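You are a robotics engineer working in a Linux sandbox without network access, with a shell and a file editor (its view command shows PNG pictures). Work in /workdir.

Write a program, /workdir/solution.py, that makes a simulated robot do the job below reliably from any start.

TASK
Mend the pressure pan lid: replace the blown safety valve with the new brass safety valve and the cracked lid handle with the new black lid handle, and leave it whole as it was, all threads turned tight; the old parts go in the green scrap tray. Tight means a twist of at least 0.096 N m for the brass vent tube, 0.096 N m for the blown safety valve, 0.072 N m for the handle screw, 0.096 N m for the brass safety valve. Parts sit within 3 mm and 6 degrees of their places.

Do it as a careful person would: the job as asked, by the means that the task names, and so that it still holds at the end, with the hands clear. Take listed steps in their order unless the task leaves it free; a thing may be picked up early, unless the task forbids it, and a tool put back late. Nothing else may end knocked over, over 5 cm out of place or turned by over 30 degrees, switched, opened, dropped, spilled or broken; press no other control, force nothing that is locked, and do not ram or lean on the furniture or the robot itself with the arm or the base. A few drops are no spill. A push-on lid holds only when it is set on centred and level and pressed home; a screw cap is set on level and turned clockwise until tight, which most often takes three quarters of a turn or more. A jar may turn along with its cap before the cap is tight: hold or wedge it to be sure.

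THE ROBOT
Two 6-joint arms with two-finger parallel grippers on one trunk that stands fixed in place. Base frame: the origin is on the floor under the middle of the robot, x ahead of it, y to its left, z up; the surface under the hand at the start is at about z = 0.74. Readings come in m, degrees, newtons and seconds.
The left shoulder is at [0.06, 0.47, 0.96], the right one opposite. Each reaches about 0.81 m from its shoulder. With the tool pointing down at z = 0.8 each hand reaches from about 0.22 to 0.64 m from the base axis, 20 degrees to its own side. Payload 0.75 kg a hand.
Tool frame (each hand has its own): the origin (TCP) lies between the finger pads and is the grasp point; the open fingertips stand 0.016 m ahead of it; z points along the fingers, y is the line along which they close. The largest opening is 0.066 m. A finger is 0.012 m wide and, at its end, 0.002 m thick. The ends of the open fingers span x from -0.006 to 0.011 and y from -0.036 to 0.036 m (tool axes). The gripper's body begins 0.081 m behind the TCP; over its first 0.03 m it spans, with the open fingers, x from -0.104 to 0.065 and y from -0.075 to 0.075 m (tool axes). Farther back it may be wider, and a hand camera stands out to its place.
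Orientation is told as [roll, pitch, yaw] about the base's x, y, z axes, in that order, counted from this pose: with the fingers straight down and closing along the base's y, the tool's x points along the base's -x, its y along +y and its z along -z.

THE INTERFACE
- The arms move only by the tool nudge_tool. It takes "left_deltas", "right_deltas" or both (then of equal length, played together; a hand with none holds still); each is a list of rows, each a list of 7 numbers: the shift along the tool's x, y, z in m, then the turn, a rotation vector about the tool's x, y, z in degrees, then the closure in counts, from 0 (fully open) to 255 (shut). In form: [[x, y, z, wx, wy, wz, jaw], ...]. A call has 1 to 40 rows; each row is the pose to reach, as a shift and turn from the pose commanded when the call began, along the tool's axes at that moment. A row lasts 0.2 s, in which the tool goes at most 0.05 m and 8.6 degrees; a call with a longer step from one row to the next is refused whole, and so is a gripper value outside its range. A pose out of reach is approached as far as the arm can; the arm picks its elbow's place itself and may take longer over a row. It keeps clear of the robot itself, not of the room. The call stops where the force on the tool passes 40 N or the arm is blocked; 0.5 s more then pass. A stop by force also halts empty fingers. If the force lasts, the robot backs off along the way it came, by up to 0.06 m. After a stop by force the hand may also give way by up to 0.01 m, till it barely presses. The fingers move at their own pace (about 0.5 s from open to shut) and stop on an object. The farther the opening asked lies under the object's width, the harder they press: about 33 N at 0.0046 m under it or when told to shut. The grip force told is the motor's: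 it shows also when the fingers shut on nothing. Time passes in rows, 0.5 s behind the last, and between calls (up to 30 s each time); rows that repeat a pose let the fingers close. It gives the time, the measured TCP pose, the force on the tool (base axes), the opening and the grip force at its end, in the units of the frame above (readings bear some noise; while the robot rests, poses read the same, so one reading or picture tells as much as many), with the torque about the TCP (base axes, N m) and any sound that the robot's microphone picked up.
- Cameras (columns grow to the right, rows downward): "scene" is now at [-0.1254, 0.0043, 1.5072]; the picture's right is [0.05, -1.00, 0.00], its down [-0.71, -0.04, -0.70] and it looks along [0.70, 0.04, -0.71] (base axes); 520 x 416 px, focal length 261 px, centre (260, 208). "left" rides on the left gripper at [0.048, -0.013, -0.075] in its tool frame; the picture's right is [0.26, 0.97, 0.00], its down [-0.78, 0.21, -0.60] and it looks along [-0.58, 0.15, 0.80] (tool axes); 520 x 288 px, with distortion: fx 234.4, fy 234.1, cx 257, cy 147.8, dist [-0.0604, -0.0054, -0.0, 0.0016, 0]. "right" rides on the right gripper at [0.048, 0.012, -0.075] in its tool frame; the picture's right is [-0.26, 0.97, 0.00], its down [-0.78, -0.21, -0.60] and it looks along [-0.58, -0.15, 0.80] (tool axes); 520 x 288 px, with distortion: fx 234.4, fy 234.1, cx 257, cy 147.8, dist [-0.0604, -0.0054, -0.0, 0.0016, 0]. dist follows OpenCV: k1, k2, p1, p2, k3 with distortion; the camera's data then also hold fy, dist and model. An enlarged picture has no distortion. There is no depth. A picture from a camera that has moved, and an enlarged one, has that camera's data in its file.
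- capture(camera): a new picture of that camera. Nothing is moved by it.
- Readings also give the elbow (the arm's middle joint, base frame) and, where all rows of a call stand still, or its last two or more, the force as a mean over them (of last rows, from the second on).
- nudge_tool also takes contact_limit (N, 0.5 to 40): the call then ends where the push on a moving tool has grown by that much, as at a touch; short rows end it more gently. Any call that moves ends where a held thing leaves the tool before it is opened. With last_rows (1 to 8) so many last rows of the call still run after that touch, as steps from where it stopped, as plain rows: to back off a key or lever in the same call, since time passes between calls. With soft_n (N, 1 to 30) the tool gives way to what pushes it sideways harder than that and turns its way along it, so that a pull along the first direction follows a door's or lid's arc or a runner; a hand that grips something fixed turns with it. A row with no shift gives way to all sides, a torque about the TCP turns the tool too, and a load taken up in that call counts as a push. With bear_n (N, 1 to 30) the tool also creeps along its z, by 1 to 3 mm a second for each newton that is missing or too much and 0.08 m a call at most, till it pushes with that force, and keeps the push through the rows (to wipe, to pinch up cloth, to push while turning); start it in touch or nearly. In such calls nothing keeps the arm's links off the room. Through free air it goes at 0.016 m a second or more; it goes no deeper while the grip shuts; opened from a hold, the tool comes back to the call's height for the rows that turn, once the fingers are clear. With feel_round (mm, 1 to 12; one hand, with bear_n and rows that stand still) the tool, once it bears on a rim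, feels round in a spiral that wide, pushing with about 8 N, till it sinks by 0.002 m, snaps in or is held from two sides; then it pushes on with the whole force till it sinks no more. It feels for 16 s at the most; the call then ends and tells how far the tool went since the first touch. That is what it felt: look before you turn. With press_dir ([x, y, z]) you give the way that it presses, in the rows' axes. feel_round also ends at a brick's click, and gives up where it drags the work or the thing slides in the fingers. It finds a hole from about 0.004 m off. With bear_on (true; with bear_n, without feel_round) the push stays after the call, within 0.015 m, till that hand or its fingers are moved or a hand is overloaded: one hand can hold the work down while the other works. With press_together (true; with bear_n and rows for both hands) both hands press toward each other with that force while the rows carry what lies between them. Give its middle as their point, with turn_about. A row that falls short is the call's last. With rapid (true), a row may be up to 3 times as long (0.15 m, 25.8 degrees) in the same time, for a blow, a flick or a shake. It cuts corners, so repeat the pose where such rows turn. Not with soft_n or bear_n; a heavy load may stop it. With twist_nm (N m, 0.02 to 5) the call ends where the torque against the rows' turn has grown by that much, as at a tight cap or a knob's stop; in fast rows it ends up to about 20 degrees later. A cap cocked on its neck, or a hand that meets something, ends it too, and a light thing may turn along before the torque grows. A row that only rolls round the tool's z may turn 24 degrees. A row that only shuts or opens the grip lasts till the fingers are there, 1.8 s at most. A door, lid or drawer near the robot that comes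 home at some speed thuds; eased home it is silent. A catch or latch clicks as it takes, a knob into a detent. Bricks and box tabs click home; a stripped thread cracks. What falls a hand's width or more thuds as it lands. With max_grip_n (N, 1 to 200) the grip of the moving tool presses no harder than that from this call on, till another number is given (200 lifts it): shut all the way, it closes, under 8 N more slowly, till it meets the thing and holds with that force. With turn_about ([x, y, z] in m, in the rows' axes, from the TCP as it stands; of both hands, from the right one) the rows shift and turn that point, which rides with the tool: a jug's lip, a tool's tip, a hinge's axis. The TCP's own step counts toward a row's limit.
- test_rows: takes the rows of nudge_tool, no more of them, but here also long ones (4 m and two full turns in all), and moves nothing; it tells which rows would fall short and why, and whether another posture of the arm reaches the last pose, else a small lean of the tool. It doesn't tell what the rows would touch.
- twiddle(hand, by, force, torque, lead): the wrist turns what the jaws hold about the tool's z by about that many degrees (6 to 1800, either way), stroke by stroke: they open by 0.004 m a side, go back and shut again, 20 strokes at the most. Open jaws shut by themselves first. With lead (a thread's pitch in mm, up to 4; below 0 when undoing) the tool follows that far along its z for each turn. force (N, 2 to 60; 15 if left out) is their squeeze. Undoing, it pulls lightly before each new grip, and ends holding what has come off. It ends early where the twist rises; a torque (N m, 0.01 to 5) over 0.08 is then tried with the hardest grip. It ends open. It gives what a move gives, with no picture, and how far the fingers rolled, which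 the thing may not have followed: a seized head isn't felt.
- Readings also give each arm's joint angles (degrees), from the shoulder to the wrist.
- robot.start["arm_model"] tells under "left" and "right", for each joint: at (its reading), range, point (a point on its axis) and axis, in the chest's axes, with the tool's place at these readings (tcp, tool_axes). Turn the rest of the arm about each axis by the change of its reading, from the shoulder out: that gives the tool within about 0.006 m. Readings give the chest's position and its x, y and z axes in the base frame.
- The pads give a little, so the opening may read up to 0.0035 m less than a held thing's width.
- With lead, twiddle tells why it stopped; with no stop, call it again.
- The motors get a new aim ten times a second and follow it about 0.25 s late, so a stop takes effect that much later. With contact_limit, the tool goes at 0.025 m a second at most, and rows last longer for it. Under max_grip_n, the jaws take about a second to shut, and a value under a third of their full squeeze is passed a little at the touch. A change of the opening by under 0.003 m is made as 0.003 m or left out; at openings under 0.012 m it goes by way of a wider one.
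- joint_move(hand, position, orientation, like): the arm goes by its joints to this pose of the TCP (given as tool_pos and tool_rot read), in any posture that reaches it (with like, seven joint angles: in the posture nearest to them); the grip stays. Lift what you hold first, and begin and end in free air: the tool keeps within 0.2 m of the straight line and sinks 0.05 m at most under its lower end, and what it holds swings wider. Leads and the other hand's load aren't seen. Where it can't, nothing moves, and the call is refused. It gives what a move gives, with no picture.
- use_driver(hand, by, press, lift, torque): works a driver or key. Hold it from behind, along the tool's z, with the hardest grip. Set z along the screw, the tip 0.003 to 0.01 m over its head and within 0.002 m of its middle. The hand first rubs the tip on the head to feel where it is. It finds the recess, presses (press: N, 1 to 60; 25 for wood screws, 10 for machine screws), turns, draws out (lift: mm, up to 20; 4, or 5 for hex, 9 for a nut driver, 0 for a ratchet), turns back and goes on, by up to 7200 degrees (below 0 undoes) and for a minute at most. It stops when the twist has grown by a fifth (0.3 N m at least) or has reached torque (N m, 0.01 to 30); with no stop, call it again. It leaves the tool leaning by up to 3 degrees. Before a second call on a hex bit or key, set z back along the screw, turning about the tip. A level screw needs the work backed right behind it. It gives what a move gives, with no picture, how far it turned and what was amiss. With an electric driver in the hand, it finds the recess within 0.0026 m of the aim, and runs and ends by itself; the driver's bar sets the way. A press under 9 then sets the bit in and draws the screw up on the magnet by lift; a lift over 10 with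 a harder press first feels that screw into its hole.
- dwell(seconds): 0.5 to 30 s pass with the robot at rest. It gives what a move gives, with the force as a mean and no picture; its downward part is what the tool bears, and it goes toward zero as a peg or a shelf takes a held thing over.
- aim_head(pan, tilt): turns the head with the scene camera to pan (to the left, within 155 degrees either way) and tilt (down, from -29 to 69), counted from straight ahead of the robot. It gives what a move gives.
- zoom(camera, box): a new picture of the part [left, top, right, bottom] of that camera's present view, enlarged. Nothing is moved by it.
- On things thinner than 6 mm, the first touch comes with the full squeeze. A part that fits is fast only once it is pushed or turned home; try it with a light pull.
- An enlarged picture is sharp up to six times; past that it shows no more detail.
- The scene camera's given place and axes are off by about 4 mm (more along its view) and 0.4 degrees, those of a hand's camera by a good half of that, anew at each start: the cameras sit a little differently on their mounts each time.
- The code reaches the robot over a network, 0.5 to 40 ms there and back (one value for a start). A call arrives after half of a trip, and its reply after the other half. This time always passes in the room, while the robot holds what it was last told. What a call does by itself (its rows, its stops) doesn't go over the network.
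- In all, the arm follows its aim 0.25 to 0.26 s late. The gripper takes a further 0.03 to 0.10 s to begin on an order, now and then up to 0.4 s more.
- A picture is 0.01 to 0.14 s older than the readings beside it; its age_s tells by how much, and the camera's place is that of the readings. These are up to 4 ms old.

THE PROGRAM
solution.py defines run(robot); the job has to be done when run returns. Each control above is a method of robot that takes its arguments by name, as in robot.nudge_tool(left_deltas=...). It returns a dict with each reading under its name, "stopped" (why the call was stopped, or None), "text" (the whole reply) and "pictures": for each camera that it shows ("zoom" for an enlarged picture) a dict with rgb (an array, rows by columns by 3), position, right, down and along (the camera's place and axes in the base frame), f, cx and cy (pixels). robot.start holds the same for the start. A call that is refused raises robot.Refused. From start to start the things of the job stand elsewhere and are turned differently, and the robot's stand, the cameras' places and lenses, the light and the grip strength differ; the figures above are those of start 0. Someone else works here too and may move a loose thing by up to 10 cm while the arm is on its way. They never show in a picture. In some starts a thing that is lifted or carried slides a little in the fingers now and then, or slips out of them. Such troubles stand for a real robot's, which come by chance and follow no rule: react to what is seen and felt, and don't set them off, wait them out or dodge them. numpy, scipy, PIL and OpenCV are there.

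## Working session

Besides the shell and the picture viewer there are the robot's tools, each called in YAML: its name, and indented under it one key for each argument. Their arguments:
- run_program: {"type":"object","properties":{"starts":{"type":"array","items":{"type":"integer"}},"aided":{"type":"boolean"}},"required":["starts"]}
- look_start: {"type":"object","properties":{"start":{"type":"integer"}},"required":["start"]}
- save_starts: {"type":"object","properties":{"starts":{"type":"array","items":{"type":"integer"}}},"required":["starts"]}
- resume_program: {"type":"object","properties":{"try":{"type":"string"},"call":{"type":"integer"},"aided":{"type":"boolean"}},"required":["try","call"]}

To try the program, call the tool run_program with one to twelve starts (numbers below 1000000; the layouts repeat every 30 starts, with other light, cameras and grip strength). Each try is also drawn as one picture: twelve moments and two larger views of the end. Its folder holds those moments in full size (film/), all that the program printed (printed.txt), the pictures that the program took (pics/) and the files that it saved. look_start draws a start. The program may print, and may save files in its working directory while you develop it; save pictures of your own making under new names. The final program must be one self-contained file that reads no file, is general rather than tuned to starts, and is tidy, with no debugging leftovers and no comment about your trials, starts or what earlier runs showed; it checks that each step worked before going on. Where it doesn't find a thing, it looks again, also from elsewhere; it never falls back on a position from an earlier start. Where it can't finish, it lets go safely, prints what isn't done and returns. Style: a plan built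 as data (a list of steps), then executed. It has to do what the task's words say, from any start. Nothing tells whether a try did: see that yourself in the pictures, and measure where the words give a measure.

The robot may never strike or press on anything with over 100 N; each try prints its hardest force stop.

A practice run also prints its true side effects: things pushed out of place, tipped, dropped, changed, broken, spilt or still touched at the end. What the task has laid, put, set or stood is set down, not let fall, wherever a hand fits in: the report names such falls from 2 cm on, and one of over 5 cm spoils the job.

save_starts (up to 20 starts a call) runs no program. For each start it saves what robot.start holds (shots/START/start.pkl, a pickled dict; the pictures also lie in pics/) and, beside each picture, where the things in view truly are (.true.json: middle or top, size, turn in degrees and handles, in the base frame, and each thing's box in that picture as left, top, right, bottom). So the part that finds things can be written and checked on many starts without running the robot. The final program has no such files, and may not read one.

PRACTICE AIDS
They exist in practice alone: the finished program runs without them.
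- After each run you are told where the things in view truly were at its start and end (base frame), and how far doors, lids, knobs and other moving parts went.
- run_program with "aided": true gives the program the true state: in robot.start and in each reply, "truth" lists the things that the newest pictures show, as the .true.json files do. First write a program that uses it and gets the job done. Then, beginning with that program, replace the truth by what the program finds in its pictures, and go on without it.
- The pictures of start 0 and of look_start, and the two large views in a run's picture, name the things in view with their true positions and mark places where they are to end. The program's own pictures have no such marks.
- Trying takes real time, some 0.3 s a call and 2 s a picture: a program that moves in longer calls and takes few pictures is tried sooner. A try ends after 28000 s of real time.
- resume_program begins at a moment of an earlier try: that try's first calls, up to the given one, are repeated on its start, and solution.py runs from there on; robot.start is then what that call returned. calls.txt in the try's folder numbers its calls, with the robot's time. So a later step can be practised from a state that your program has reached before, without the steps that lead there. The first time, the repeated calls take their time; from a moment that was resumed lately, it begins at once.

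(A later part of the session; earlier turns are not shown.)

```bash
cd /workdir && cat src/40_arm.py
```

```text
# ---------------------------------------------------------------- the arms

JOINTS = [0, 1, 3, 4, 5, 6]
LEAD_UP = np.array([0.10, 0.52, 0.32, 0.10, 0.12, 0.10])
LEAD_DOWN = np.array([0.10, 0.98, 0.30, 0.10, 0.12, 0.10])
LEAD_AT_REST = (LEAD_UP - LEAD_DOWN) / 2
SOFTNESS = np.array([0.1, 0.22, 0.18, 0.0, 0.0, 0.0])
OFFSET_DOUBT = np.array([1.0, 1.0, 1.0, 2.0, 2.0, 2.0])
STICK = np.array([0.08, 0.12, 0.12, 0.10, 0.10, 0.10])
JOINT_CHOICES = [[j for j in range(6) if k >> j & 1] for k in range(1, 64)]
SHUT = 255.0
WRIST = np.array([0.0, 0.0, -0.2])


def jaw_for(opening):
    return float(np.interp(opening / MM, [0.0, 11.8, 14.0, 26.9, 45.1, 66.1], [SHUT, 210, 200, 150, 80, 0]))


class Trouble(Exception):
    """A step did not work."""


class Link:
    """Calls the robot and keeps its newest readings."""

    def __init__(self, robot):
        self.robot, self.now, self.arms = robot, robot.start, []

    def call(self, control, **arguments):
        reply = getattr(self.robot, control)(**arguments)
        if "left_tool_pos" in reply:
            self.now = reply
            for arm in self.arms:
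                arm.read()
        return reply

    def picture(self, camera):
        return self.call("capture", camera=camera)["pictures"][camera]

    def enlarged(self, camera, lens, point, span):
        """A picture that is about `span` high at a point. `lens` is the camera's whole view."""
        times = min(lens.height / (span * lens.scale(point)), 6.0)
        if times < 1.1:
            return self.picture(camera)
        half = np.array([lens.width, lens.height]) / times / 2
        middle = np.clip(lens.project(point), half, (lens.width, lens.height) - half)
        corners = [float(x) for x in (*(middle - half), *(middle + half))]
        return self.call("zoom", camera=camera, box=corners)["pictures"]["zoom"]


class Chain:
    """The kinematics of one arm, angles in degrees."""

    def __init__(self, model, chest):
        self.zero = np.array(model["at"])[JOINTS]
        self.limits = np.array(model["range"])[JOINTS]
        self.points = carry(chest, np.array(model["point"])[JOINTS])
        self.axes = unit(np.array(model["axis"])[JOINTS]) @ chest[:3, :3].T
        u, _, v = np.linalg.svd(np.array(model["tool_axes"]).T)
        self.end = chest @ pose(model["tcp"], u @ v)

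    def walk(self, joints):
        """The tool's pose, and a point on each joint's axis with its direction."""
        motion, points, axes = np.eye(4), [], []
        for point, axis, angle in zip(self.points, self.axes, joints - self.zero):
            points.append(carry(motion, point)), axes.append(motion[:3, :3] @ axis)
            rot = turn(axis * angle)
            motion = motion @ pose(point - rot @ point, rot)
        return motion @ self.end, np.array(points), np.array(axes)

    def forward(self, joints):
        return self.walk(joints)[0]

    def slopes(self, joints, point):
        """How a point that rides with the tool shifts (m) and turns (degrees) for a degree of each joint."""
        _, points, axes = self.walk(joints)
        return np.vstack([np.radians(np.cross(axes, point - points)).T, axes.T])

    def solve(self, goal, joints):
        """The joint angles nearest to the given ones that reach a pose, or None."""
        joints, weights = np.array(joints, float), np.array([300.0] * 3 + [1.0] * 3)
        for _ in range(25):
            here = self.forward(joints)
            miss = twist_of(goal @ inv(here), here[:3, 3]) * weights
            if np.abs(miss).max() < 2e-3:
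                return joints
            slopes = self.slopes(joints, here[:3, 3]) * weights[:, None]
            step = np.linalg.solve(slopes.T @ slopes + 1e-4 * np.eye(6), slopes.T @ miss)
            joints += step * min(1.0, 20 / max(np.abs(step).max(), 1e-9))
        return None


def between(a, b, share):
    return pose(a[:3, 3] + share * (b[:3, 3] - a[:3, 3]),
                turn(share * turn_of(b[:3, :3] @ a[:3, :3].T)) @ a[:3, :3])


def gap(a, b):
    """How far two poses lie apart, in m and in degrees."""
    return np.linalg.norm(a[:3, 3] - b[:3, 3]), np.linalg.norm(turn_of(a[:3, :3].T @ b[:3, :3]))


class Arm:
    """One arm with its hand and camera.

    The joints truly stand a few degrees off their readings; `offsets` is learnt from every look at a
    thing that lies level. They also stick, so `aim`, their command, is kept ahead of them."""

    def __init__(self, link, side):
        self.link, self.side = link, side
        start = link.robot.start
        chest = pose(start["chest position"], np.array(start["chest axes"], float).T)
        self.chain = Chain(start["arm_model"][side], chest)
        self.offsets, self.doubt = np.zeros(6), np.diag(OFFSET_DOUBT ** 2)
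        self.learnt_at = None
        self.jaw, self.touching, self.calibrated = 0.0, False, False
        self.read()
        self.lens = View(start["pictures"][side])
        self.mount = inv(self.told) @ self.lens.camera
        self.aim = self.joints + self.felt_lead()
        link.arms.append(self)

    def reading(self, name):
        return np.array(self.link.now[f"{self.side}_{name}"], float)

    def read(self):
        rot = Rotation.from_euler("xyz", self.reading("tool_rot"), degrees=True).as_matrix() @ DOWNWARD
        self.told = pose(self.reading("tool_pos"), rot)
        angles = self.reading("joint angles")[JOINTS]
        solved = self.chain.solve(self.told, angles)
        self.joints = angles if solved is None else solved
        self.opening = float(self.reading("opening"))
        self.force = self.reading("mean force" if f"{self.side}_mean force" in self.link.now else "wrist_force")
        self.torque = float(-self.reading("torque") @ rot[:, 2])

    def felt_lead(self):
        """How far the commands lead the joints, by the force reading. Friction shows in it only by half."""
        wrist = self.chain.walk(self.joints)[1][4]
        torques = -np.degrees(self.force @ self.chain.slopes(self.joints, wrist)[:3])
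        return SOFTNESS * torques * (1 if self.touching else 2)

    @property
    def place(self):
        return self.chain.forward(self.joints + self.offsets)

    def distance(self, points):
        """How far points lie from the shoulder, seen from above."""
        return np.linalg.norm((points - self.chain.points[0])[..., :2], axis=-1)

    def joints_for(self, goal, near):
        joints = self.chain.solve(goal, near + self.offsets)
        return None if joints is None else joints - self.offsets

    def posture(self, goal):
        """The joint angles that reach a pose with the elbow up and the wrist bent down, or None."""
        chain, joints = self.chain, self.chain.zero.copy()
        if self.distance(carry(goal, WRIST)) > 0.59:
            return None
        bearings = [np.degrees(np.arctan2(*(a[:3, 3] - chain.points[0])[1::-1])) for a in (chain.end, goal)]
        joints[0] += (bearings[1] - bearings[0]) * np.sign(chain.axes[0][2])
        here, _, axes = chain.walk(joints)
        rest = goal[:3, :3] @ (align(here[:3, 2], goal[:3, 2]) @ here[:3, :3]).T
        joints[5] += turn_of(rest) @ goal[:3, 2] * np.sign(axes[5] @ here[:3, 2])
        joints = self.joints_for(goal, joints)
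        if joints is None:
            return None
        joints[5] = wrap(joints[5])
        inside = (joints > chain.limits[:, 0] + 4) & (joints < chain.limits[:, 1] - 4)
        return joints if inside.all() and joints[2] > 25 and joints[4] > 8 and abs(joints[3]) < 110 else None

    def strain(self, goal):
        """How awkward a pose is for the arm: 0 where it is easy, infinite out of reach."""
        joints = self.posture(goal)
        if joints is None:
            return np.inf
        over = np.array([72 - joints[2], joints[2] - 140, 35 - joints[4], joints[4] - 110,
                         abs(joints[3]) - 55, abs(joints[5]) - 145])
        return float(((np.maximum(over, 0) / 12) ** 2).sum() + (joints[5] / 250) ** 2)

    # ------------------------------------------------------------ moving

    def set_jaw(self, opening):
        if opening is not None:
            self.jaw = jaw_for(opening)

    def play(self, aims, jaws=None, **options):
        """One call through the given joint commands. Gives why it was stopped, or None."""
        back = inv(self.chain.forward(self.aim))
        steps = [back @ self.chain.forward(aim) for aim in aims]
        jaws = [self.jaw] * len(aims) if jaws is None else jaws
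        rows = [[float(x) for x in (*step[:3, 3], *turn_of(step[:3, :3]), jaw)] for step, jaw in zip(steps, jaws)]
        stopped = self.link.call("nudge_tool", **{f"{self.side}_deltas": rows}, **options)["stopped"]
        lead = self.felt_lead()
        if not stopped:
            asked = aims[-1] - self.joints
            lead = asked if self.touching else np.where(SOFTNESS > 0, (asked + lead) / 2, np.clip(asked, -LEAD_UP, LEAD_UP))
        self.aim = self.joints + lead
        return stopped

    def run(self, aims, jaws=None):
        stopped = self.play(aims, jaws)
        if stopped:
            raise Trouble(f"the {self.side} arm stopped: {stopped}")

    def route(self, goals, pace, turn_pace):
        """Joint commands along straight lines through the goals, each joint led by what it sticks."""
        aims, here, joints, lead = [], self.place, self.joints, self.aim - self.joints
        for goal in goals:
            length, angle = gap(here, goal)
            rows = int(max(1, np.ceil(length / pace), np.ceil(angle / turn_pace)))
            for row in range(1, rows + 1):
                reached = self.joints_for(between(here, goal, row / rows), joints)
                if reached is None:
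                    raise Trouble(f"a place is out of the {self.side} arm's reach")
                way = reached - joints
                lead = lead + np.minimum(np.abs(way) * rows / 0.1, 1) * (np.where(way > 0, LEAD_UP, -LEAD_DOWN) - lead)
                aims.append(reached + lead)
                joints = reached
            here = goal
        return aims

    def move(self, *goals, opening=None, pace=0.025, turn_pace=6.0):
        self.set_jaw(opening)
        self.touching = False
        aims = self.route(goals, pace, turn_pace)
        for part in np.array_split(np.array(aims), int(np.ceil(len(aims) / 24))):
            self.run(list(part))

    def push(self, newtons):
        """What the joint commands must lead by to press straight down."""
        return -newtons * SOFTNESS * np.degrees(self.chain.slopes(self.joints, self.told[:3, 3])[2])

    def bear(self, newtons=0.0):
        """Take the strain off the joints, so that they don't creep on, and leave a push straight down."""
        self.touching = newtons > 0
        self.play([self.joints + LEAD_AT_REST + self.push(newtons)] * 3)

    def step(self, chosen, by, rows=1):
        """Turn only the chosen joints."""
        aim, way = self.joints + LEAD_AT_REST, np.zeros(6)
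        aim[chosen] = self.joints[chosen] + np.where(by > 0, LEAD_UP[chosen], -LEAD_DOWN[chosen])
        way[chosen] = by
        rows = max(rows, int(np.ceil(np.abs(by).sum() / 3)))
        self.run([aim + way * min(row / rows, 1) for row in range(rows + 2)])

    def slopes(self, point):
        return self.chain.slopes(self.joints + self.offsets, carry(self.place, point))

    def miss(self, goal, point):
        """The shift and turn, in the base frame, that would take a point of the tool to its goal."""
        return twist_of(goal @ inv(self.place), carry(self.place, point))

    def settle(self, goal, point=TIP, within=1.2 * MM):
        """Small steps, each by the joints that suit it best, till the tool is near its goal."""
        self.touching = False
        weights = np.array([1 / within] * 3 + [1.5] * 3)
        for _ in range(4):
            want, slopes = self.miss(goal, point) * weights, self.slopes(point) * weights[:, None]
            if np.abs(want).max() < 1:
                break
            options = []
            for chosen in JOINT_CHOICES:
                part = slopes[:, chosen]
                step = np.linalg.lstsq(part, want, rcond=None)[0]
                options.append((((part @ step - want) ** 2).sum() + ((part * STICK[chosen]) ** 2).sum(), chosen, step))
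            _, chosen, step = min(options, key=lambda option: option[0])
            self.step(chosen, 0.9 * step)

    def line_up(self, goal, point=TIP, sinking=False, within=0.35 * MM):
        """Turn the wrist, which hardly sticks, till a point of the tool is right over its goal, or till
        `sink` would take it there."""
        self.touching = False
        weights = np.array([1 / within, 1 / within, 2.5])
        for _ in range(7):
            miss, slopes = self.miss(goal, point), self.slopes(point)
            way = slopes[:, 1] / slopes[2, 1] if sinking else np.eye(6)[2]
            miss = (miss - way * miss[2])[[0, 1, 5]] * weights
            slopes = (slopes - np.outer(way, slopes[2]))[[0, 1, 5], 3:] * weights[:, None]
            if np.abs(miss).max() < 1:
                break
            by = np.linalg.solve(slopes.T @ slopes + 0.3 * np.eye(3), slopes.T @ miss)
            useful = np.abs(by) * np.linalg.norm(slopes, axis=0) > 0.4
            if useful.any():
                self.step(np.arange(3, 6)[useful], by[useful])

    def height(self, point=TIP):
        return carry(self.place, point)[2]

    def plumb(self, level, point=TIP):
        """Take a point straight up or down to a height, by the shoulder and the wrist alone."""
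        way = level - self.height(point)
        self.touching = False
        by = np.linalg.lstsq(self.slopes(point)[:3, [1, 3, 4]], way * UP, rcond=0.05)[0]
        self.step([1, 3, 4], by, rows=1 + int(abs(way) / (3 * MM)))

    def sink(self, level, point=TIP, spare=0.0):
        """Lower a point to a height by the shoulder alone, pressing lightly on what stops it. Gives how
        far above that height it stays."""
        for extra in (0.0, spare):
            way = level - self.height(point)
            if way < -0.3 * MM:
                self.touching = True
                self.step([1], np.array([(way - extra) / self.slopes(point)[2, 1]]), rows=1 + int(-way / (2.5 * MM)))
        return self.height(point) - level

    def grip(self, opening):
        """Move only the fingers. Gives the opening reached."""
        self.set_jaw(opening)
        self.play([self.aim] * 2)
        return self.opening

    def rolled(self, degrees):
        """The present command with the hand rolled clockwise, as seen from above."""
        _, _, axes = self.chain.walk(self.joints)
        return self.aim + np.r_[np.zeros(5), degrees * np.sign(axes[5] @ self.told[:3, 2])]

    def roll_rows(self, start, end, jaw, pace=23.5, push=0.0):
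        steps = max(1, int(np.ceil(abs(end - start) / pace)))
        return [(self.rolled(start + (end - start) * (k + 1) / steps) + push, jaw) for k in range(steps)]

    def strokes(self, starts, end):
        """For each start: roll there with open fingers, grip and roll to `end`, in degrees from the present roll.
        Ends holding. Gives why it was stopped, or None."""
        rows, angle = [], 0.0
        for start in starts:
            rows += self.roll_rows(angle, angle, self.jaw) + self.roll_rows(angle, start, self.jaw) + self.roll_rows(start, start, SHUT)
            rows += self.roll_rows(start, end, SHUT) + self.roll_rows(end, end, SHUT)
            angle = end
        return self.play(*zip(*rows))

    def roll(self, degrees, pace=23.5, **options):
        """Roll clockwise and stay. Gives why the roll was stopped, or None."""
        aims = [aim for aim, _ in self.roll_rows(0.0, degrees, self.jaw, pace)]
        return self.play(aims + aims[-1:], **options)

    # ------------------------------------------------------------ seeing

    def views(self, point, *spans):
        """Pictures that are about so high at a point."""
        self.lens.camera = self.place @ self.mount
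        return [View(self.link.enlarged(self.side, self.lens, point, span), self.lens.camera) for span in spans]

    def in_view(self):
        """The hand, as something that hides other things."""
        return hand(self.opening), self.place, 1.0 * MM

    def sight(self, views, model, place, about, strays, others):
        """Fit a thing that lies level, and improve the joint offsets by it. Each of `strays` is a guess at
        how far (m, degrees) it may lie from `place`; the later ones serve where the first fits poorly."""
        doubt = np.zeros((10, 10))
        doubt[:6, :6] = self.doubt
        if self.learnt_at is not None:
            travel = np.abs(self.joints - self.learnt_at)
            doubt[:6, :6] += np.diag(0.02 ** 2 + (0.004 * travel) ** 2 + (0.002 * travel[:5].sum()) ** 2)
        slopes = np.zeros((6, 10))
        slopes[:, :6] = -self.chain.slopes(self.joints + self.offsets, carry(place, about))
        slopes[:3, 6:9], slopes[5, 9] = np.eye(3), 1.0
        slopes = np.kron(np.eye(2), place[:3, :3].T) @ slopes
        priors = [doubt + np.diag([0.0] * 6 + [far, far, 0.4 * MM, turned]) ** 2 for far, turned in strays]
        spreads = [slopes @ prior @ slopes.T + doubts(0.2 * MM, 0.1) for prior in priors]
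        seen, which = find_any(views, model, place, spreads, about, others)
        if seen.score < FAIR:
            return seen
        gain = priors[which] @ slopes.T @ np.linalg.inv(spreads[which])
        change = gain @ twist_of(inv(place) @ seen.place, about)
        self.doubt = (priors[which] - gain @ (spreads[which] - seen.doubt) @ gain.T)[:6, :6]
        before = self.place
        self.offsets, self.learnt_at = self.offsets + change[:6], self.joints
        for view in views:
            view.camera = self.place @ self.mount
        found = self.place @ inv(before) @ seen.place
        level = spin(yaw_of(found))
        seen.place = pose(carry(found, about) - carry(level, about)) @ level
        return seen

    def calibrate(self):
        """Find how the camera sits on its mount, from how it sees the fingers."""
        about, groups = np.array([0.003, 0, 0.016]), []
        for opening in (0.014, 0.05):
            self.grip(opening)
            tips = [about] if opening < 0.02 else [about + (0, side * self.opening / 2, 0) for side in (-1, 1)]
            views = [self.views(carry(self.place, tip - (0, 0, 0.006)), 0.034)[0] for tip in tips]
            for view in views:
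                view.camera, view.model = self.mount, fingers(self.opening)
            groups += views
        tries = [fit(groups, None, place, doubts(3 * MM, 0.25), self.mount[:3, 3], expected=np.eye(4), start=3 * MM)
                 for _, place in seek(groups[0], groups[0].model, [np.eye(4)], 7 * MM, about, grain=0.3 * MM)]
        best = max(tries, key=score_of)
        if best.score < FAIR:
            raise Trouble(f"the {self.side} camera does not show the fingers clearly")
        self.mount, self.calibrated = inv(best.place) @ self.mount, True
```

```bash
cd /workdir && cat src/60_bench.py src/65_find.py
```

```text
# ---------------------------------------------------------------- the bench: seeing it and moving over it

STILL, NUDGED, UNSURE, WAY_OFF = (0.7 * MM, 0.4), (2 * MM, 2.0), (9 * MM, 4.0), (22 * MM, 6.0)
IN_HAND = [((1.2 * MM, 0.3 * MM, 1.2 * MM), (1.5, 3, 2)), ((4 * MM, 0.5 * MM, 4 * MM), (4, 14, 8))]
LYING_FLAT = [((1.2 * MM, 1.2 * MM, 0.03 * MM), (0.03, 0.03, 2.5))]
AT_REST = [((1.5 * MM, 1.5 * MM, 0.6 * MM), (2, 2, 3)), ((8 * MM, 8 * MM, 1.5 * MM), (5, 5, 14))]


class Bench:
    """The two arms and what they know of the things on the table."""

    def __init__(self, robot):
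        self.link = Link(robot)
        self.left, self.right = self.arms = Arm(self.link, "left"), Arm(self.link, "right")
        self.lid, self.tray, self.scrap = self.bases = (
            Thing("lid", LIDS), Thing("repair tray", TRAYS), Thing("scrap tray", SCRAPS))
        things = [*self.bases,
                  Thing("cracked handle", HANDLES, self.lid, np.eye(4)),
                  Thing("guard", GUARDS, self.lid, np.eye(4)),
                  Thing("inner screw", SCREWS, self.lid, INNER.seat, INNER),
                  Thing("outer screw", SCREWS, self.lid, OUTER.seat, OUTER),
                  Thing("blown valve", VALVES, self.lid, VENT.seat, VENT, seen=False),
                  Thing("new handle", HANDLES, self.tray, shift(-144.4 * MM, 65.9 * MM, 4 * MM)),
                  Thing("screwdriver", DRIVERS, self.tray, shift(0, -62.5 * MM, 4 * MM), seen=False),
                  Thing("new valve", VALVES, post=VENT)]
        self.things = {thing.name: thing for thing in things}
        self.edges = None

    def other(self, arm):
        return self.right if arm is self.left else self.left

    def nearest_arm(self, point, rather=None):
        return min(self.arms, key=lambda arm: arm.distance(point) - 0.12 * (arm is (rather or self.left)))

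    def known(self, *without):
        """The things whose place is known, but for the given ones and what rides on those."""
        def sure(thing):
            return not isinstance(thing, Thing) or (
                thing.seat is not None and not thing.lost and thing not in without and sure(thing.holder))
        return [thing for thing in self.things.values() if sure(thing)]

    def held(self, arm):
        return next((thing for thing in self.known() if thing.holder is arm), None)

    def solids(self, *without):
        return [part.moved(thing.place) for thing in self.known(*without) if thing.holder not in self.arms
                for part in thing.kind.model if part.blocks]

    def hiders(self, arm, point, *without):
        """What may stand between an arm's camera and a point."""
        return [arm.in_view()] + [(thing.kind.model, thing.place, (0.7 if thing.seen else 2) * MM) for thing in self.known()
                                  if thing not in without and np.linalg.norm(thing.focus - point) < 0.1 + thing.kind.size]

    def whole(self, base, without=None):
        """The parts that have been seen to ride on a tray or the lid, and the model of it with them."""
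        riders = [thing for thing in self.things.values()
                  if thing.holder is base and thing.seen and not thing.lost and thing is not without]
        return riders, base.kind.model + [part for thing in riders for part in moved(thing.kind.model, thing.seat)]

    # ------------------------------------------------------------ the hand cameras

    def sight(self, arm, views, base, point, without=None):
        """Correct the place of a tray or the lid, and the arm's joint offsets. Tells whether it was there."""
        for again in (False, True):
            riders, model = self.whole(base, without)
            strays = [base.stray, UNSURE] if base.viewer is arm else [UNSURE, WAY_OFF]
            seen = arm.sight(views, model, base.place, carry(inv(base.place), point), strays, self.hiders(arm, point, base, *riders))
            if seen.score < FAIR:
                return again
            base.seat, base.viewer, base.stray = seen.place, arm, STILL
            loose = {thing: thing.seat for thing in riders if base is self.lid and not thing.post and seen.score < 0.7 and not again}
            for thing in loose:
                self.refit(arm, views, thing, LYING_FLAT)
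            if all(gap(thing.seat, seat)[0] < 0.8 * MM for thing, seat in loose.items()):
                return True

    def refit(self, arm, views, thing, slacks):
        """Correct the place of a part. `slacks` say how far it may have shifted and turned: along the tool's
        axes if it is held, else along the table's. Tells whether it was there."""
        axes = thing.place[:3, :3].T @ (arm.place[:3, :3] if thing.holder is arm else np.eye(3))
        seen, _ = find_any(views, thing.kind.model, thing.place, [doubts(*slack, axes) for slack in slacks],
                           thing.kind.focus, self.hiders(arm, thing.focus, thing))
        if seen.score >= FAIR:
            thing.put(thing.holder, seen.place)
            thing.seen, thing.viewer, thing.score = True, arm, seen.score
            self.ground(arm, thing)
        return seen.score >= FAIR

    def ground(self, arm, thing):
        """A part on the bare table that seems to float or to be sunk in tells how far the arm's shoulder sags."""
        hold, sag = inv(arm.place) @ thing.place, TABLE - carry(thing.place, thing.kind.points)[:, 2].min()
        if thing.holder is None and abs(sag) < 9 * MM:
            arm.offsets[1] += sag / arm.slopes(carry(hold, thing.kind.middle))[2, 1]
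            thing.put(None, arm.place @ hold)

    def examine(self, arm, thing, point=None, slacks=AT_REST):
        """Look at a thing from where the hand is, and at what it lies on."""
        point = thing.focus if point is None else point
        views = arm.views(point, *thing.kind.spans)
        base = thing if thing in self.bases else thing.holder
        if base in self.bases and not self.sight(arm, views, base, point, None if base is thing else thing):
            raise Lost(base)
        if base is None and thing.viewer is not arm:
            slacks = slacks[1:]
        if base is not thing and not self.refit(arm, views[::-1] if base and thing.seen else views, thing, slacks):
            raise Lost(thing)

    def vantage(self, arm, point, height, side=0.0):
        """A pose from which the hand's camera has a clear view of a point."""
        way = point - arm.chain.points[0]
        facing = pose(point, turn((0, 0, np.degrees(np.arctan2(way[1], way[0])))))
        poses = [facing @ pose(rot=turn((0, -lean, 0))) @ spin(side) @ pose(rot=DOWNWARD) @ shift(0, 0, -height - TIP[2])
                 for lean in (0, 12, 24, 36)]
        strains = [arm.strain(tool) + 0.5 * k for k, tool in enumerate(poses)]
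        return poses[int(np.argmin(strains))]

    def visit(self, arm, thing):
        if thing.holder is None and thing not in self.bases and arm.learnt_at is None:
            self.visit(arm, min(self.bases, key=lambda base: arm.distance(base.focus)))
        self.travel(arm, self.vantage(arm, thing.focus, 0.06 if arm.learnt_at is not None else 0.09), 0.06)
        self.examine(arm, thing)

    # ------------------------------------------------------------ moving

    def outline(self, arm, opening=None):
        """Points of the hand and of what it holds, in the tool's frame."""
        thing = self.held(arm)
        if thing:
            return np.vstack([hand_points(arm.opening), carry(thing.seat, thing.kind.points)])
        return np.vstack([hand_points(arm.opening), hand_points(opening or arm.opening)])

    def travel(self, arm, goal, opening=None):
        """Go up, across and down again, no higher than it takes to clear everything."""
        if self.other(arm).distance(self.other(arm).place[:3, 3]) > 0.3 and not self.parking:
            self.park(self.other(arm))
        end = arm.posture(goal)
        if end is None:
            raise Trouble(f"a place is out of the {arm.side} arm's reach")
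        start, points, solids = arm.place, self.outline(arm, opening), self.solids()
        shares = np.linspace(0, 1, 2 + int(max(gap(start, goal)[0] / 0.02, np.abs(end - arm.joints).max() / 6)))
        path = [arm.chain.forward(arm.joints + arm.offsets + share * (end - arm.joints)) for share in shares]
        margin, level = (14 if self.held(arm) else 22) * MM, min(start[2, 3], goal[2, 3])
        for share, tool in zip(shares, path):
            tool[2, 3] = max(level, start[2, 3] + share * (goal[2, 3] - start[2, 3]))
            while clearance(solids, carry(tool, points), margin) < margin:
                level = tool[2, 3] = tool[2, 3] + 4 * MM
        for tool in path:
            tool[2, 3] = max(tool[2, 3], level)
        if level > start[2, 3] + 3 * MM:
            arm.move(path[0], pace=0.012)
        arm.move(*path[1:], opening=opening)
        if level > goal[2, 3] + 3 * MM:
            arm.move(goal, pace=0.012)

    parking = False

    def park(self, arm):
        """Take an arm out of the way and out of the head camera's view."""
        goal = pose(arm.chain.points[0] * (1, 1.17, 0) + (0.22, 0, 1.08), DOWNWARD)
        if gap(arm.place, goal)[0] > 0.04:
            self.parking = True
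            try:
                if arm.height() < TABLE + 0.12:
                    arm.move(shift(0, 0, 0.05) @ arm.place, pace=0.012)
                self.travel(arm, goal)
            finally:
                self.parking = False

    # ------------------------------------------------------------ finding room

    def room(self, points, solids):
        """How far points lie, seen from above, from what stands higher than they do."""
        out = np.ones(len(points))
        for solid in solids:
            if solid.points[:, 2].max() > points[0, 2]:
                hull = ConvexHull(solid.points[:, :2]).equations
                out = np.minimum(out, (points[:, :2] @ hull[:, :2].T + hull[:, 2]).max(1))
        return out

    def brink(self, points):
        """How far points lie from the table's edge."""
        return -(points[:, :2] @ self.edges[:, :2].T + self.edges[:, 2]).max(1)

    def free_seats(self, thing, holder, rest, arms, headings=range(0, 360, 45), margin=0.04, places=1):
        """For each heading the best free seats on a tray's floor or the table, the best first."""
        if holder:
            half, frame = holder.kind.model[0].points.max(0) - 0.025, holder.place @ shift(0, 0, 4 * MM)
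        else:
            half, frame = (0.22, 0.6), shift(0.42, 0.15, TABLE)
        grid = np.array([(x, y, 0) for x in np.arange(-half[0], half[0], 0.015) for y in np.arange(-half[1], half[1], 0.015)])
        middles, solids = carry(frame, grid), self.solids(thing)
        effort = np.linalg.norm(middles - thing.focus, axis=1) / 0.3
        for arm in arms:
            effort += (np.maximum(np.abs(arm.distance(middles) - 0.4) - 0.09, 0) / 0.05) ** 2
        options = []
        for heading in headings:
            shadow = carry(spin(heading) @ rest, thing.kind.points) * (1, 1, 0)
            shadow = shadow[np.unique((shadow / 0.018).round(), axis=0, return_index=True)[1]] + 5 * MM * UP
            points = carry(frame, (grid[:, None] + shadow).reshape(-1, 3))
            room = self.room(points, solids).reshape(len(grid), -1).min(1)
            brink = self.brink(points).reshape(len(grid), -1).min(1) if holder is None else 1.0
            cost = effort + 20 * np.maximum(1 - room / margin, 0) ** 2 + 100 * (room < 0.004) + (np.maximum(0.045 - brink, 0) / 0.005) ** 2
            for _ in range(places):
                seat = frame @ flat(*grid[cost.argmin()], heading) @ rest
                options.append((cost.min(), inv(holder.place) @ seat if holder else seat))
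                cost[np.linalg.norm(grid - grid[cost.argmin()], axis=1) < 0.13] = np.inf
        options.sort(key=lambda option: option[0])
        return [seat for cost, seat in options if cost < options[0][0] + (2 if holder else 12)]


# ---------------------------------------------------------------- finding things

Trial = namedtuple("Trial", "score place tilt")
HEAD_POSES = ((10, 52), (32, 47), (-18, 56))
FLAT_ON_TABLE = doubts((10 * MM, 10 * MM, 5 * MM), (0.3, 0.3, 4))


class Finder(Bench):
    """Finds the trays and the lid with the head camera, and loose parts with any camera."""

    def overview(self, pan, tilt):
        for arm in self.arms:
            self.park(arm)
        self.link.call("aim_head", pan=pan, tilt=tilt)
        return View(self.link.picture("scene"))

    def locate(self, base):
        """Find a tray or the lid: roughly in the whole picture, then in enlarged ones."""
        about, fits = np.array([0.0, 0.0, 0.02]), []
        base.lost = True
        for head in HEAD_POSES:
            wide, model = self.overview(*head), self.whole(base)[1]
            top, guesses = wide.from_above(np.array([0.48, 0.12, TABLE]) + about, 0.75, 3 * MM), []
            for y in (-0.22, 0.12, 0.46):
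                trials = [flat(0.48, y, TABLE, yaw) for yaw in range(0, 180 if base is self.scrap else 360, 5)]
                guesses += seek(top, model, trials, 0.2, about, grain=6 * MM, keep=2, level=True)
            others = [other for other in self.known() if other in self.bases]
            for _, place in sorted(guesses, key=lambda guess: -guess[0]):
                if all(gap(place, other.place)[0] > 0.1 for other in others):
                    view = View(self.link.enlarged("scene", wide, carry(place, base.kind.middle), 0.36))
                    fits.append(find([view], model, place, FLAT_ON_TABLE, about, []))
                    if fits[-1].score > 0.65:
                        break
            best = max(fits, key=score_of, default=Fit(None))
            if best.score > (FAIR if head == HEAD_POSES[-1] else GOOD):
                base.seat, base.lost, base.viewer = flat(*best.place[:2, 3], TABLE, yaw_of(best.place)), False, None
                return
        raise Trouble(f"the {base.name} is nowhere to be seen")

    def map_table(self):
        """Find the table's near and left edge: the first long straight ones beyond the things. Behind them and
        to their right, only a little more room is counted on."""
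        view = self.overview(*HEAD_POSES[0])
        corners = np.vstack([carry(base.place, base.kind.points) for base in self.bases]) * (1, 1, 0) + TABLE * UP
        low, high = corners.min(0), corners.max(0)
        edges = [(1, 0, -high[0] - 0.03), (0, -1, low[1] - 0.1)]
        for bearing, corner, span in ((180, low, low[1] - high[1]), (90, (low[0], high[1], TABLE), low[0] - high[0] - 0.25)):
            normals = np.array([turn((0, 0, bearing + angle))[:, 0] for angle in np.arange(-5, 5.1, 0.5)])
            starts = corner + np.arange(-0.03, 0.25, 0.003)[:, None] * turn((0, 0, bearing))[:, 0]
            lines = (np.cross(UP, normals)[:, None] * np.linspace(0, span, 50)[:, None]).reshape(-1, 3)
            tone = tone_of(view.read(view.smooth, view.project(starts[:, None] + lines))).reshape(len(starts), len(normals), -1, 3)
            contrast = np.quantile(np.abs(tone[2:] - tone[:-2]).mean(3), 0.15, axis=2)
            first = np.append(np.flatnonzero(contrast.max(1) > 0.08), 12)[0]
            step, angle = np.unravel_index(contrast[:first + 4].argmax(), contrast.shape)
            edges.append((*normals[angle, :2], -normals[angle] @ starts[step + 1]))
        self.edges = np.array(edges)

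    def guesses(self, view, thing, postures, middle, half):
        """Where round a point of the table a picture shows something like a part, as scores and points."""
        kind = thing.kind
        grain = np.clip(kind.size / 24, MM, 5 * MM)
        top = view.from_above(middle + 0.01 * UP, half + kind.size, grain / 1.02)
        trials = [pose(middle + 2 * MM * UP) @ place for place in kind.turned(postures)]
        found = seek(top, kind.model, trials, half, kind.middle, grain=grain, keep=5, level=True, apart=kind.size / 2)
        guesses = []
        for score, place in found:
            point = self.landing(view.eye, carry(place, kind.middle))
            place = pose(point - carry(place, kind.middle)) @ place
            seen = fit([view], kind.model, place, doubts(3 * MM, 12), kind.middle, start=2 * grain)
            guesses.append((score + seen.score, point))
        return guesses

    def landing(self, eye, point):
        """Where on a line of sight a thing lies that would have its middle at `point` on the bare table."""
        ray, height = (eye - point) / (eye - point)[2], point[2] - TABLE - 2 * MM
        feet = point - height * UP + ray * np.arange(0, 0.055, 0.002)[:, None]
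        inside = np.min([solid.depth(feet) for solid in self.solids()], axis=0) < 0
        return feet[np.append(inside, False).argmin()] + height * UP

    def scans(self, thing, last):
        """Batches of guesses from the head camera and the hand cameras: first round a place, then everywhere."""
        kind = thing.kind
        half, postures = (0.1, [kind.rests, kind.leans]) if kind.thread else (0.1 + kind.size / 4, [kind.rests])
        grid = [last * (1, 1, 0) + (2 * half * x, 2 * half * y, TABLE) for x, y in product((-2, -1, 0, 1, 2), range(-5, 6))]
        grid = sorted((p for p in grid if self.brink(p[None])[0] > -0.8 * half), key=lambda p: np.linalg.norm(p - last))
        near = [p for p in grid if np.linalg.norm(p - last) < 3.1 * half]
        for head, tiles, swept in zip(HEAD_POSES, (near, grid), (near, grid[len(near):])):
            wide = self.overview(*head)
            views = [View(self.link.enlarged("scene", wide, tile, 2.2 * half + kind.size)) for tile in tiles]
            for some in postures:
                yield [guess for view, tile in zip(views, tiles) for guess in self.guesses(view, thing, some, tile, half)]
            for tile in swept:
                arm = self.nearest_arm(tile)
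                tool = self.vantage(arm, tile - 0.06 * unit((tile - arm.chain.points[0]) * (1, 1, 0)), 0.2)
                if arm.strain(tool) < np.inf:
                    self.travel(arm, tool, 0.066)
                    yield self.guesses(arm.views(tile, 2.4 * half)[0], thing, sum(postures, []), tile, half)

    def identify(self, thing, point):
        """Look from two sides whether a part lies at a point, and how. That it rests is likelier than that it leans."""
        arm, kind = self.nearest_arm(point), thing.kind
        grain, trials = np.clip(kind.size / 40, 0.5 * MM, 3 * MM), None
        if arm.learnt_at is None:
            self.visit(arm, min(self.bases, key=lambda base: arm.distance(base.focus)))
        for side, least in ((0, 0.58), (70, 0.66)):
            tool, base = self.vantage(arm, point, 0.06 + kind.size / 3, side), self.under(point)
            if arm.strain(tool) == np.inf:
                return False
            self.travel(arm, tool, 0.06)
            if base:
                self.sight(arm, arm.views(point, 0.2), base, point)
            views, others = arm.views(point, kind.size + (0.025 if trials else 0.05)), self.hiders(arm, point, thing)

            def weigh(method, place, tilt, before=None):
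                doubt = doubts(3 * MM if before else 6 * MM, (tilt, tilt, 8), place[:3, :3].T)
                seen = method(views, kind.model, place, doubt, kind.middle, others)
                score = seen.score + (0.06 if tilt < 5 else 0.0)
                return Trial(score if before is None else 0.4 * before + 0.6 * score, seen.place, tilt)

            if trials:
                trials = [weigh(find, trial.place, trial.tilt, trial.score) for trial in trials]
            else:
                trials = []
                for postures, tilt in ((kind.rests, 2.5), (kind.leans, 9.0)):
                    places = [pose(point - carry(place, kind.middle)) @ place for place in kind.turned(postures)]
                    starts = seek(views[0], kind.model, places, 0.024, kind.middle, others, grain, keep=7)
                    trials += sorted((weigh(fit, place, tilt) for _, place in starts), key=score_of)[-3:]
            best = max(trials, key=score_of, default=None)
            if not best or best.score < least or self.twin_at(thing, carry(best.place, kind.middle)):
                return False
            point = carry(best.place, kind.middle)
        thing.put(self.under(point), best.place)
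        thing.lost, thing.seen, thing.viewer = False, True, arm
        self.ground(arm, thing)
        return True

    def under(self, point):
        """The tray or lid that a point lies over, or None."""
        for base in self.known():
            local = carry(inv(base.place), point)
            if base in self.bases and base.kind.model[0].depth(np.array([[*local[:2], 5 * MM]]))[0] < 0:
                return base
        return None

    def twin_at(self, thing, point):
        """Whether another part of the same kind is known to lie at a point."""
        return any(other.kind is thing.kind and np.linalg.norm(carry(other.place, thing.kind.middle) - point) < 0.01
                   for other in self.known(thing))

    def search(self, thing):
        """Find a part: first at the seats where it was or was to go, then anywhere."""
        last, tried = self.tray.focus if thing.seat is None else thing.focus, []
        for holder, seat in [hint for hint in thing.hints if gap(Spot(hint[0], []).place(hint[1]), thing.place)[0] < 0.05]:
            thing.holder, thing.seat, thing.lost = holder, seat, False
            with suppress(Lost):
                self.visit(self.nearest_arm(thing.focus), thing)
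            if not thing.lost and (thing.score > 0.6 or holder and holder.lost):
                return
        thing.lost, thing.hints, pool = True, [], []
        for count, guesses in enumerate(self.scans(thing, last)):
            pool = sorted(pool + guesses, key=lambda guess: 0.6 * np.linalg.norm(guess[1] - last) - guess[0])
            for _ in range(3):
                pool = [(score, point) for score, point in pool if self.brink(point[None])[0] > -0.01
                        and not self.twin_at(thing, point) and all(np.linalg.norm(point - other) > 0.015 for other in tried)]
                point = next((point for score, point in pool if score > max(0.92 - 0.08 * count, 0.68)), None)
                if point is not None:
                    tried.append(point)
                    if self.identify(thing, point):
                        return
        raise Trouble(f"the {thing.name} is nowhere to be seen")
```

```bash
cd /workdir && cat src/70_handling.py
```

```text
# ---------------------------------------------------------------- picking up and putting down

Choice = namedtuple("Choice", "cost grip opening seat")
Leg = namedtuple("Leg", "cost arm spot choice")
NO_WAY, HOPELESS, REGRIP = Choice(np.inf, None, None, None), 30.0, 6.0
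SPIRAL = [(0, 0, 0)] * 2 + [(r * np.cos(a), r * np.sin(a), 0) for r, n in ((0.9 * MM, 5), (1.9 * MM, 8))
                            for a in np.arange(n) * 2 * np.pi / n]


def leaning(up):
    """What it costs to lean the hand so far that the base's z lies along `up` in the tool's axes."""
    lean, sideways = np.degrees(np.arccos(np.clip(-up[..., 2], -1, 1))), np.degrees(np.arcsin(np.clip(up[..., 1], -1, 1)))
    return np.where(lean < 56, (lean / 22) ** 2 + (sideways / 9) ** 2, np.inf)


def crowding(arm, tool, width, solids, own):
    """What it costs to close or open the fingers on a thing there, and the opening to use."""
    best = np.inf, None
    if clearance(solids + own, carry(tool, hand_points(width + 2.5 * MM)), MM) < 0.2 * MM:
        return best
    strain = arm.strain(tool)
    for side, extra in ((7 * MM, 0.0), (3 * MM, 1.0)):
        opening = max(width + 2 * side, 0.014)
        points = carry(tool, hand_points(opening))
        if strain + extra < best[0] and clearance(solids + own, points, MM) > 0.2 * MM:
            room = min(clearance(solids, points + height * MM * UP, 6 * MM) for height in (4, 11, 20, 35))
            if room > MM:
                best = min(best, (strain + extra + ((6 * MM - room) / (2.5 * MM)) ** 2, opening), key=lambda b: b[0])
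    return best


class Hands(Finder):
    """Takes things from wherever they lie to wherever they are to go."""

    def choose(self, arm, thing, place, spot, memo=None):
        """The grip that suits best both to take a thing at a place and to put it at a spot."""
        memo, grips = {} if memo is None else memo, thing.kind.grips
        if "solids" not in memo:
            memo["solids"] = self.solids(thing), [part for part in self.whole(thing)[1] if part.blocks]
        solids, model = memo["solids"]

        def crowded(where, grip):
            key = arm, ((where @ grip.tool).round(4) + 0.0).tobytes(), grip.width
            if key not in memo:
                memo[key] = crowding(arm, where @ grip.tool, grip.width, solids, moved(model, where))
            return memo[key]

        places = np.array([place] + [spot.place(seat) for seat in spot.seats])
        leans = leaning(places[:, 2, :3] @ np.array([grip.tool[:3, :3] for grip in grips]))
        costs = np.array([[grip.cost] for grip in grips]) + leans[:, :1] + leans[:, 1:]
        best = Choice(HOPELESS, None, None, None)
        for index, k in zip(*np.unravel_index(np.argsort(costs, axis=None), costs.shape)):
            if costs[index, k] > best.cost - 0.3:
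                break
            cost, opening = crowded(place, grips[index])
            if costs[index, k] + cost < best.cost - 0.3:
                cost += costs[index, k] + crowded(places[k + 1], grips[index])[0]
                best = min(best, Choice(cost, grips[index], opening, spot.seats[k]), key=cost_of)
        return best if best.grip else NO_WAY

    def choose_seat(self, arm, thing, spot):
        """The seat of a spot that suits best for a thing as it is held."""
        solids, options = self.solids(), []
        for seat in spot.seats:
            tool = spot.place(seat) @ inv(thing.seat)
            if leaning(tool[2, :3]) < HOPELESS:
                cost, opening = crowding(arm, shift(0, 0, 1.5 * MM) @ tool, arm.opening + 1.5 * MM, solids, [])
                options.append(Choice(cost + leaning(tool[2, :3]) + gap(arm.place, tool)[1] / 180, None, opening, seat))
        return min((choice for choice in options if choice.cost < HOPELESS), key=cost_of, default=NO_WAY)

    def approach(self, arm, thing, tool, opening, slacks=AT_REST):
        """Bring the open fingers round a thing, looking on the way. `tool` gives their newest goal."""
        top = carry(thing.place, thing.kind.points)
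        top = top[np.linalg.norm((top - carry(tool(), TIP))[:, :2], axis=1) < 0.03, 2].max()
        over = top - carry(tool(), TIP)[2] + 6 * MM
        self.travel(arm, shift(0, 0, over + 0.025) @ tool(), opening)
        self.examine(arm, thing, slacks=slacks)
        arm.move(shift(0, 0, over + 2 * MM) @ tool(), pace=0.008)
        for _ in range(3):
            arm.settle(shift(0, 0, over) @ tool())
            self.examine(arm, thing, slacks=slacks)
            if np.linalg.norm(arm.miss(tool(), TIP)[:2]) < 2.5 * MM:
                break
        self.descend(arm, tool())

    def descend(self, arm, goal):
        level = carry(goal, TIP)[2]
        if arm.height() > level + 3 * MM:
            arm.line_up(goal, within=0.5 * MM)
            arm.plumb(level + 2 * MM)
        arm.line_up(goal, sinking=True)
        arm.sink(level)

    def seize(self, arm, thing, choice):
        self.approach(arm, thing, lambda: thing.place @ choice.grip.tool, choice.opening)
        if not -6 * MM < arm.grip(0.0) - choice.grip.width < 3 * MM or arm.opening < 0.5 * MM:
            self.withdraw(arm, choice.opening)
            raise Trouble(f"the fingers missed the {thing.name}")

    def withdraw(self, arm, opening):
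        arm.grip(opening)
        arm.plumb(arm.height() + 0.018)

    def take(self, arm, thing, choice):
        self.seize(arm, thing, choice)
        holder, place, start = thing.holder, thing.place, arm.place
        line, thing.hints = start[:3, 1], [(holder, thing.seat)]
        thing.put(arm, pose(line * (line @ carry(start, (0, 0, 0.01)) - line @ carry(place @ choice.grip.tool, (0, 0, 0.01)))) @ place)
        if holder is self.lid:
            arm.plumb(arm.height() + 9 * MM)
            if self.lid_follows(arm, thing, start):
                arm.plumb(carry(start, TIP)[2] + MM)
                arm.bear()
                thing.put(holder, place)
                thing.wound, holder.stray = max(thing.wound, 0.0) + 200, UNSURE
                self.withdraw(arm, choice.opening)
                raise Trouble(f"the {thing.name} is not free yet")
        thing.wound = 0.0
        if holder:
            holder.stray = NUDGED
        arm.plumb(carry(start, TIP)[2] + 0.024)
        self.check_hold(arm, thing)

    def lid_follows(self, arm, thing, start):
        """Whether the lid has come up with a part that was gripped at `start`, and hangs from it."""
        lid, point = self.lid, carry(start, TIP)
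        views, (riders, model) = arm.views(point, 0.10), self.whole(lid)
        others, about = self.hiders(arm, point, lid, *riders), carry(inv(lid.place), point)
        rise = carry(arm.place, TIP) - point
        tipped = lid.place @ twist(np.r_[0, 0, 0, 0, -np.degrees(rise[2] / (about[0] + 0.098)), 0], about)
        scores = [fit(views, model, place, doubts(1.2 * MM, 1.0), about, others, 1.2 * MM).score
                  for place in (lid.place, pose(rise) @ tipped)]
        return scores[1] > max(scores[0] + 0.05, FAIR)

    def check_hold(self, arm, thing, views=None):
        """See how a thing sits in the fingers."""
        if arm.opening < 0.5 * MM:
            raise Trouble(f"the {thing.name} has slipped out of the fingers")
        if not self.refit(arm, views or arm.views(thing.focus, thing.kind.spans[-1]), thing, IN_HAND):
            raise Trouble(f"the {thing.name} has shifted in the fingers")

    def lookout(self, arm, thing, above, target):
        """A pose near `above` from which a held thing hides little of its target."""
        marks = target + MM * np.array([(x, y, 0.5) for x in range(-16, 17, 8) for y in range(-16, 17, 8)])
        points, solids, options = self.outline(arm), self.solids(), []
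        ahead, aside = np.cross(above[:3, 1], -UP), above[:3, 1] * (1, 1, 0)
        for x, y in product((0, -0.022), (0, -0.035, 0.035)):
            tool = pose(x * ahead + y * aside) @ above
            arm.lens.camera = tool @ arm.mount
            shown = arm.lens.inside(arm.lens.project(marks), 12) & ~hidden(
                arm.lens.eye, marks, [(hand(arm.opening), tool), (thing.kind.model, tool @ thing.seat)], MM)
            if clearance(solids, carry(tool, points), 0.01) > 8 * MM:
                options.append((shown.mean() - np.hypot(x, y) * 4 - 0.05 * arm.strain(tool), tool))
        return max(options, key=lambda option: option[0], default=(0, above))[1]

    def put(self, arm, thing, spot, choice):
        """Set a held thing down, or into its hole, and let go."""
        base, seat, depth = spot.holder, choice.seat, spot.depth

        def goal(height):
            return shift(0, 0, height) @ spot.place(seat) @ inv(thing.seat)

        def foot():
            return carry(thing.seat, thing.kind.foot)

        def mouth():
            return carry(spot.place(seat), thing.kind.foot) + depth * UP

        thing.hints = [(base, seat)] + thing.hints[-1:]
        self.travel(arm, self.lookout(arm, thing, goal(depth + 0.035), mouth()))
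        if base and not self.sight(arm, arm.views(mouth(), 0.16, 0.06), base, mouth()):
            raise Lost(base)
        self.check_hold(arm, thing)
        self.travel(arm, goal(depth + 0.022))
        arm.move(goal(depth + 7 * MM), pace=0.006)
        for nudge in SPIRAL:
            arm.settle(goal(depth + 3.5 * MM), foot())
            for _ in range(3 if base is self.lid or depth else 0):
                views = arm.views(carry(arm.place, foot()), *thing.kind.spans)
                if base:
                    self.sight(arm, views, base, mouth())
                self.check_hold(arm, thing, views[::-1])
                if np.abs(arm.miss(goal(depth + 3.5 * MM), foot()) / ([2 * MM] * 3 + [2.5] * 3)).max() < 1:
                    break
                arm.settle(goal(depth + 3.5 * MM), foot())
            arm.line_up(pose(nudge) @ goal(depth), foot(), sinking=True)
            entry = min(depth, 3.2 * MM)
            if arm.sink(mouth()[2] - (entry or 0.7 * MM), foot()) < (entry - 1.6 * MM if depth else 4 * MM):
                if depth > entry + 2 * MM:
                    arm.plumb(mouth()[2] - depth + MM, foot())
                if not depth or arm.sink(mouth()[2] - depth, foot(), spare=MM) < max(2 * MM, depth / 3):
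                    break
            arm.plumb(mouth()[2] + 3.5 * MM, foot())
        else:
            raise Trouble(f"the {thing.name} does not go into its place")
        arm.bear(2)
        thing.put(base, pose(carry(spot.place(seat), thing.kind.foot) - carry(arm.place, foot())) @ thing.place
                  if depth else pose(UP * (mouth()[2] - arm.height(foot()))) @ thing.place)
        self.withdraw(arm, choice.opening)
        if base:
            base.stray = NUDGED
        self.examine(arm, thing)

    def stopovers(self, thing, arms, spot):
        """Spots to take a new grip at, first those where a thing lies most nearly as it has to end."""
        wanted, kind = spot.place(spot.seats[0])[2, :3], thing.kind
        stops = [self.rack(thing)] if kind.thread and spot.holder is self.lid else []
        for rest in sorted(kind.rests, key=lambda rest: angle_between(rest[2, :3], wanted)):
            headings = (0, 30) if kind.thread and abs(rest[2, 2]) > 0.99 else range(0, 360, 45)
            seats = self.free_seats(thing, None, rest, arms, headings, 0.07, 3 if kind.thread else 1)
            stops += [Spot(None, [seat @ spin(angle) for angle in kind.spins]) for seat in seats]
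        return stops

    def rack(self, thing):
        """The first hole of the rack that is free and takes a screw or valve."""
        holes = RACK_HOLES[2:] if thing.kind is VALVES else RACK_HOLES[1::-1]
        others = [other.focus for other in self.known(thing)
                  if other.kind.thread and other.holder not in self.arms]
        x = max((x * MM for x, _ in holes),
                key=lambda x: min([0.012] + [np.linalg.norm(carry(self.tray.place, (x, 0, 0.02)) - p) for p in others]))
        depth = min(-thing.kind.foot[2], (RACK_TOP - 4) * MM)
        height = RACK_TOP * MM - depth - thing.kind.foot[2]
        return Spot(self.tray, [flat(x, 0, height, heading) for heading in range(0, 360, 30)], depth)

    def next_leg(self, thing, arm, spot):
        """Which hand takes a thing where next, on the easiest way to a spot that `arm` is to put it at."""
        memo = {}

        def first_leg(stop, onward):
            if thing.holder in self.arms:
                choices = {thing.holder: self.choose_seat(thing.holder, thing, stop)}
            else:
                choices = {one: self.choose(one, thing, thing.place, stop, memo) for one in self.arms if one.distance(thing.focus) < 0.72}
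            return min([Leg(choice.cost + onward, one, stop, choice) for one, choice in choices.items() if one is arm or stop is not spot],
                       key=cost_of, default=Leg(np.inf, arm, stop, NO_WAY))

        best, goals = first_leg(spot, 0.0), {spot: 0.0}
        stops = self.stopovers(thing, {arm, self.nearest_arm(thing.focus)}, spot) if best.cost > 1.5 * REGRIP else []
        for legs in (1, 2, 3):
            reached = {}
            for stop in stops:
                if best.cost < (2 * legs - 0.5) * REGRIP:
                    return best
                onward = REGRIP + min([self.choose(arm, thing, stop.place(stop.seats[0]), goal, memo).cost + rest
                                       for goal, rest in goals.items()], default=np.inf)
                if onward < best.cost:
                    best = min(best, first_leg(stop, onward), key=cost_of)
                    reached[stop] = onward
            goals = dict(sorted(reached.items(), key=lambda item: item[1])[:8])
            stops = [stop for stop in stops if stop not in reached]
        if best.cost == np.inf and thing.holder in self.arms:
            best = min((first_leg(stop, 0.0) for stop in self.stopovers(thing, [thing.holder], spot)), key=cost_of)
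        if best.cost == np.inf:
            raise Trouble(f"no hand finds a way to take the {thing.name} there")
        return best

    def bring(self, thing, arm, spot):
        """Take a thing to a spot, with stops to turn it or to change hands where that is needed."""
        for _ in range(5):
            leg = None
            if thing.holder not in self.arms:
                viewer = self.nearest_arm(thing.focus, arm)
                if gap(viewer.place, pose(thing.focus))[0] > 0.06 or thing.viewer is not viewer:
                    self.visit(viewer, thing)
                leg = self.next_leg(thing, arm, spot)
                if leg.arm is not viewer:
                    self.visit(leg.arm, thing)
                self.take(leg.arm, thing, leg.choice)
                leg = leg._replace(choice=self.choose_seat(leg.arm, thing, leg.spot))
            if not leg or leg.choice is NO_WAY:
                leg = self.next_leg(thing, arm, spot)
            self.put(leg.arm, thing, leg.spot, leg.choice)
            if leg.spot is spot:
                return
        raise Trouble(f"the {thing.name} could not be turned the right way up")

    def drag_lid(self, goal):
        """Slide the lid along the table."""
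        arm, lid = self.left, self.lid
        choice = self.choose(arm, lid, lid.place, Spot(None, [goal]))
        if choice is NO_WAY:
            raise Trouble("the lid is out of reach")
        self.seize(arm, lid, choice)
        hold = inv(arm.place) @ lid.place
        try:
            arm.move(shift(0, 0, MM) @ goal @ inv(hold), pace=0.006, turn_pace=1.5)
            arm.bear()
        finally:
            there = arm.place @ hold
            lid.seat = pose(carry(there, lid.kind.focus) * (1, 1, 0) + TABLE * UP) @ spin(yaw_of(there)) @ pose(
                -lid.kind.focus * (1, 1, 0))
            lid.stray = (3 * MM, 3.0)
            self.withdraw(arm, choice.opening)
        self.examine(arm, lid)

    def can_slide(self, goal):
        """Whether the lid has room to slide to a place."""
        shadow = np.vstack([samples(LID[:1], 0.02), samples(HANDLE[4:5], 0.02)]) * (1, 1, 0) + 9 * MM * UP
        grip, solids, rooms = samples(HANDLE[2:4], 0.02) * (1, 1, 0) + 0.03 * UP, self.solids(self.lid), []
        for share in np.linspace(0, 1, 5):
            low, high = (carry(between(self.lid.place, goal, share), points) for points in (shadow, grip))
            rooms.append(min(self.room(low, solids).min(), self.room(high, solids).min(), self.brink(low).min()))
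        return min(rooms) > min(0.018, rooms[0] - 2 * MM)
```

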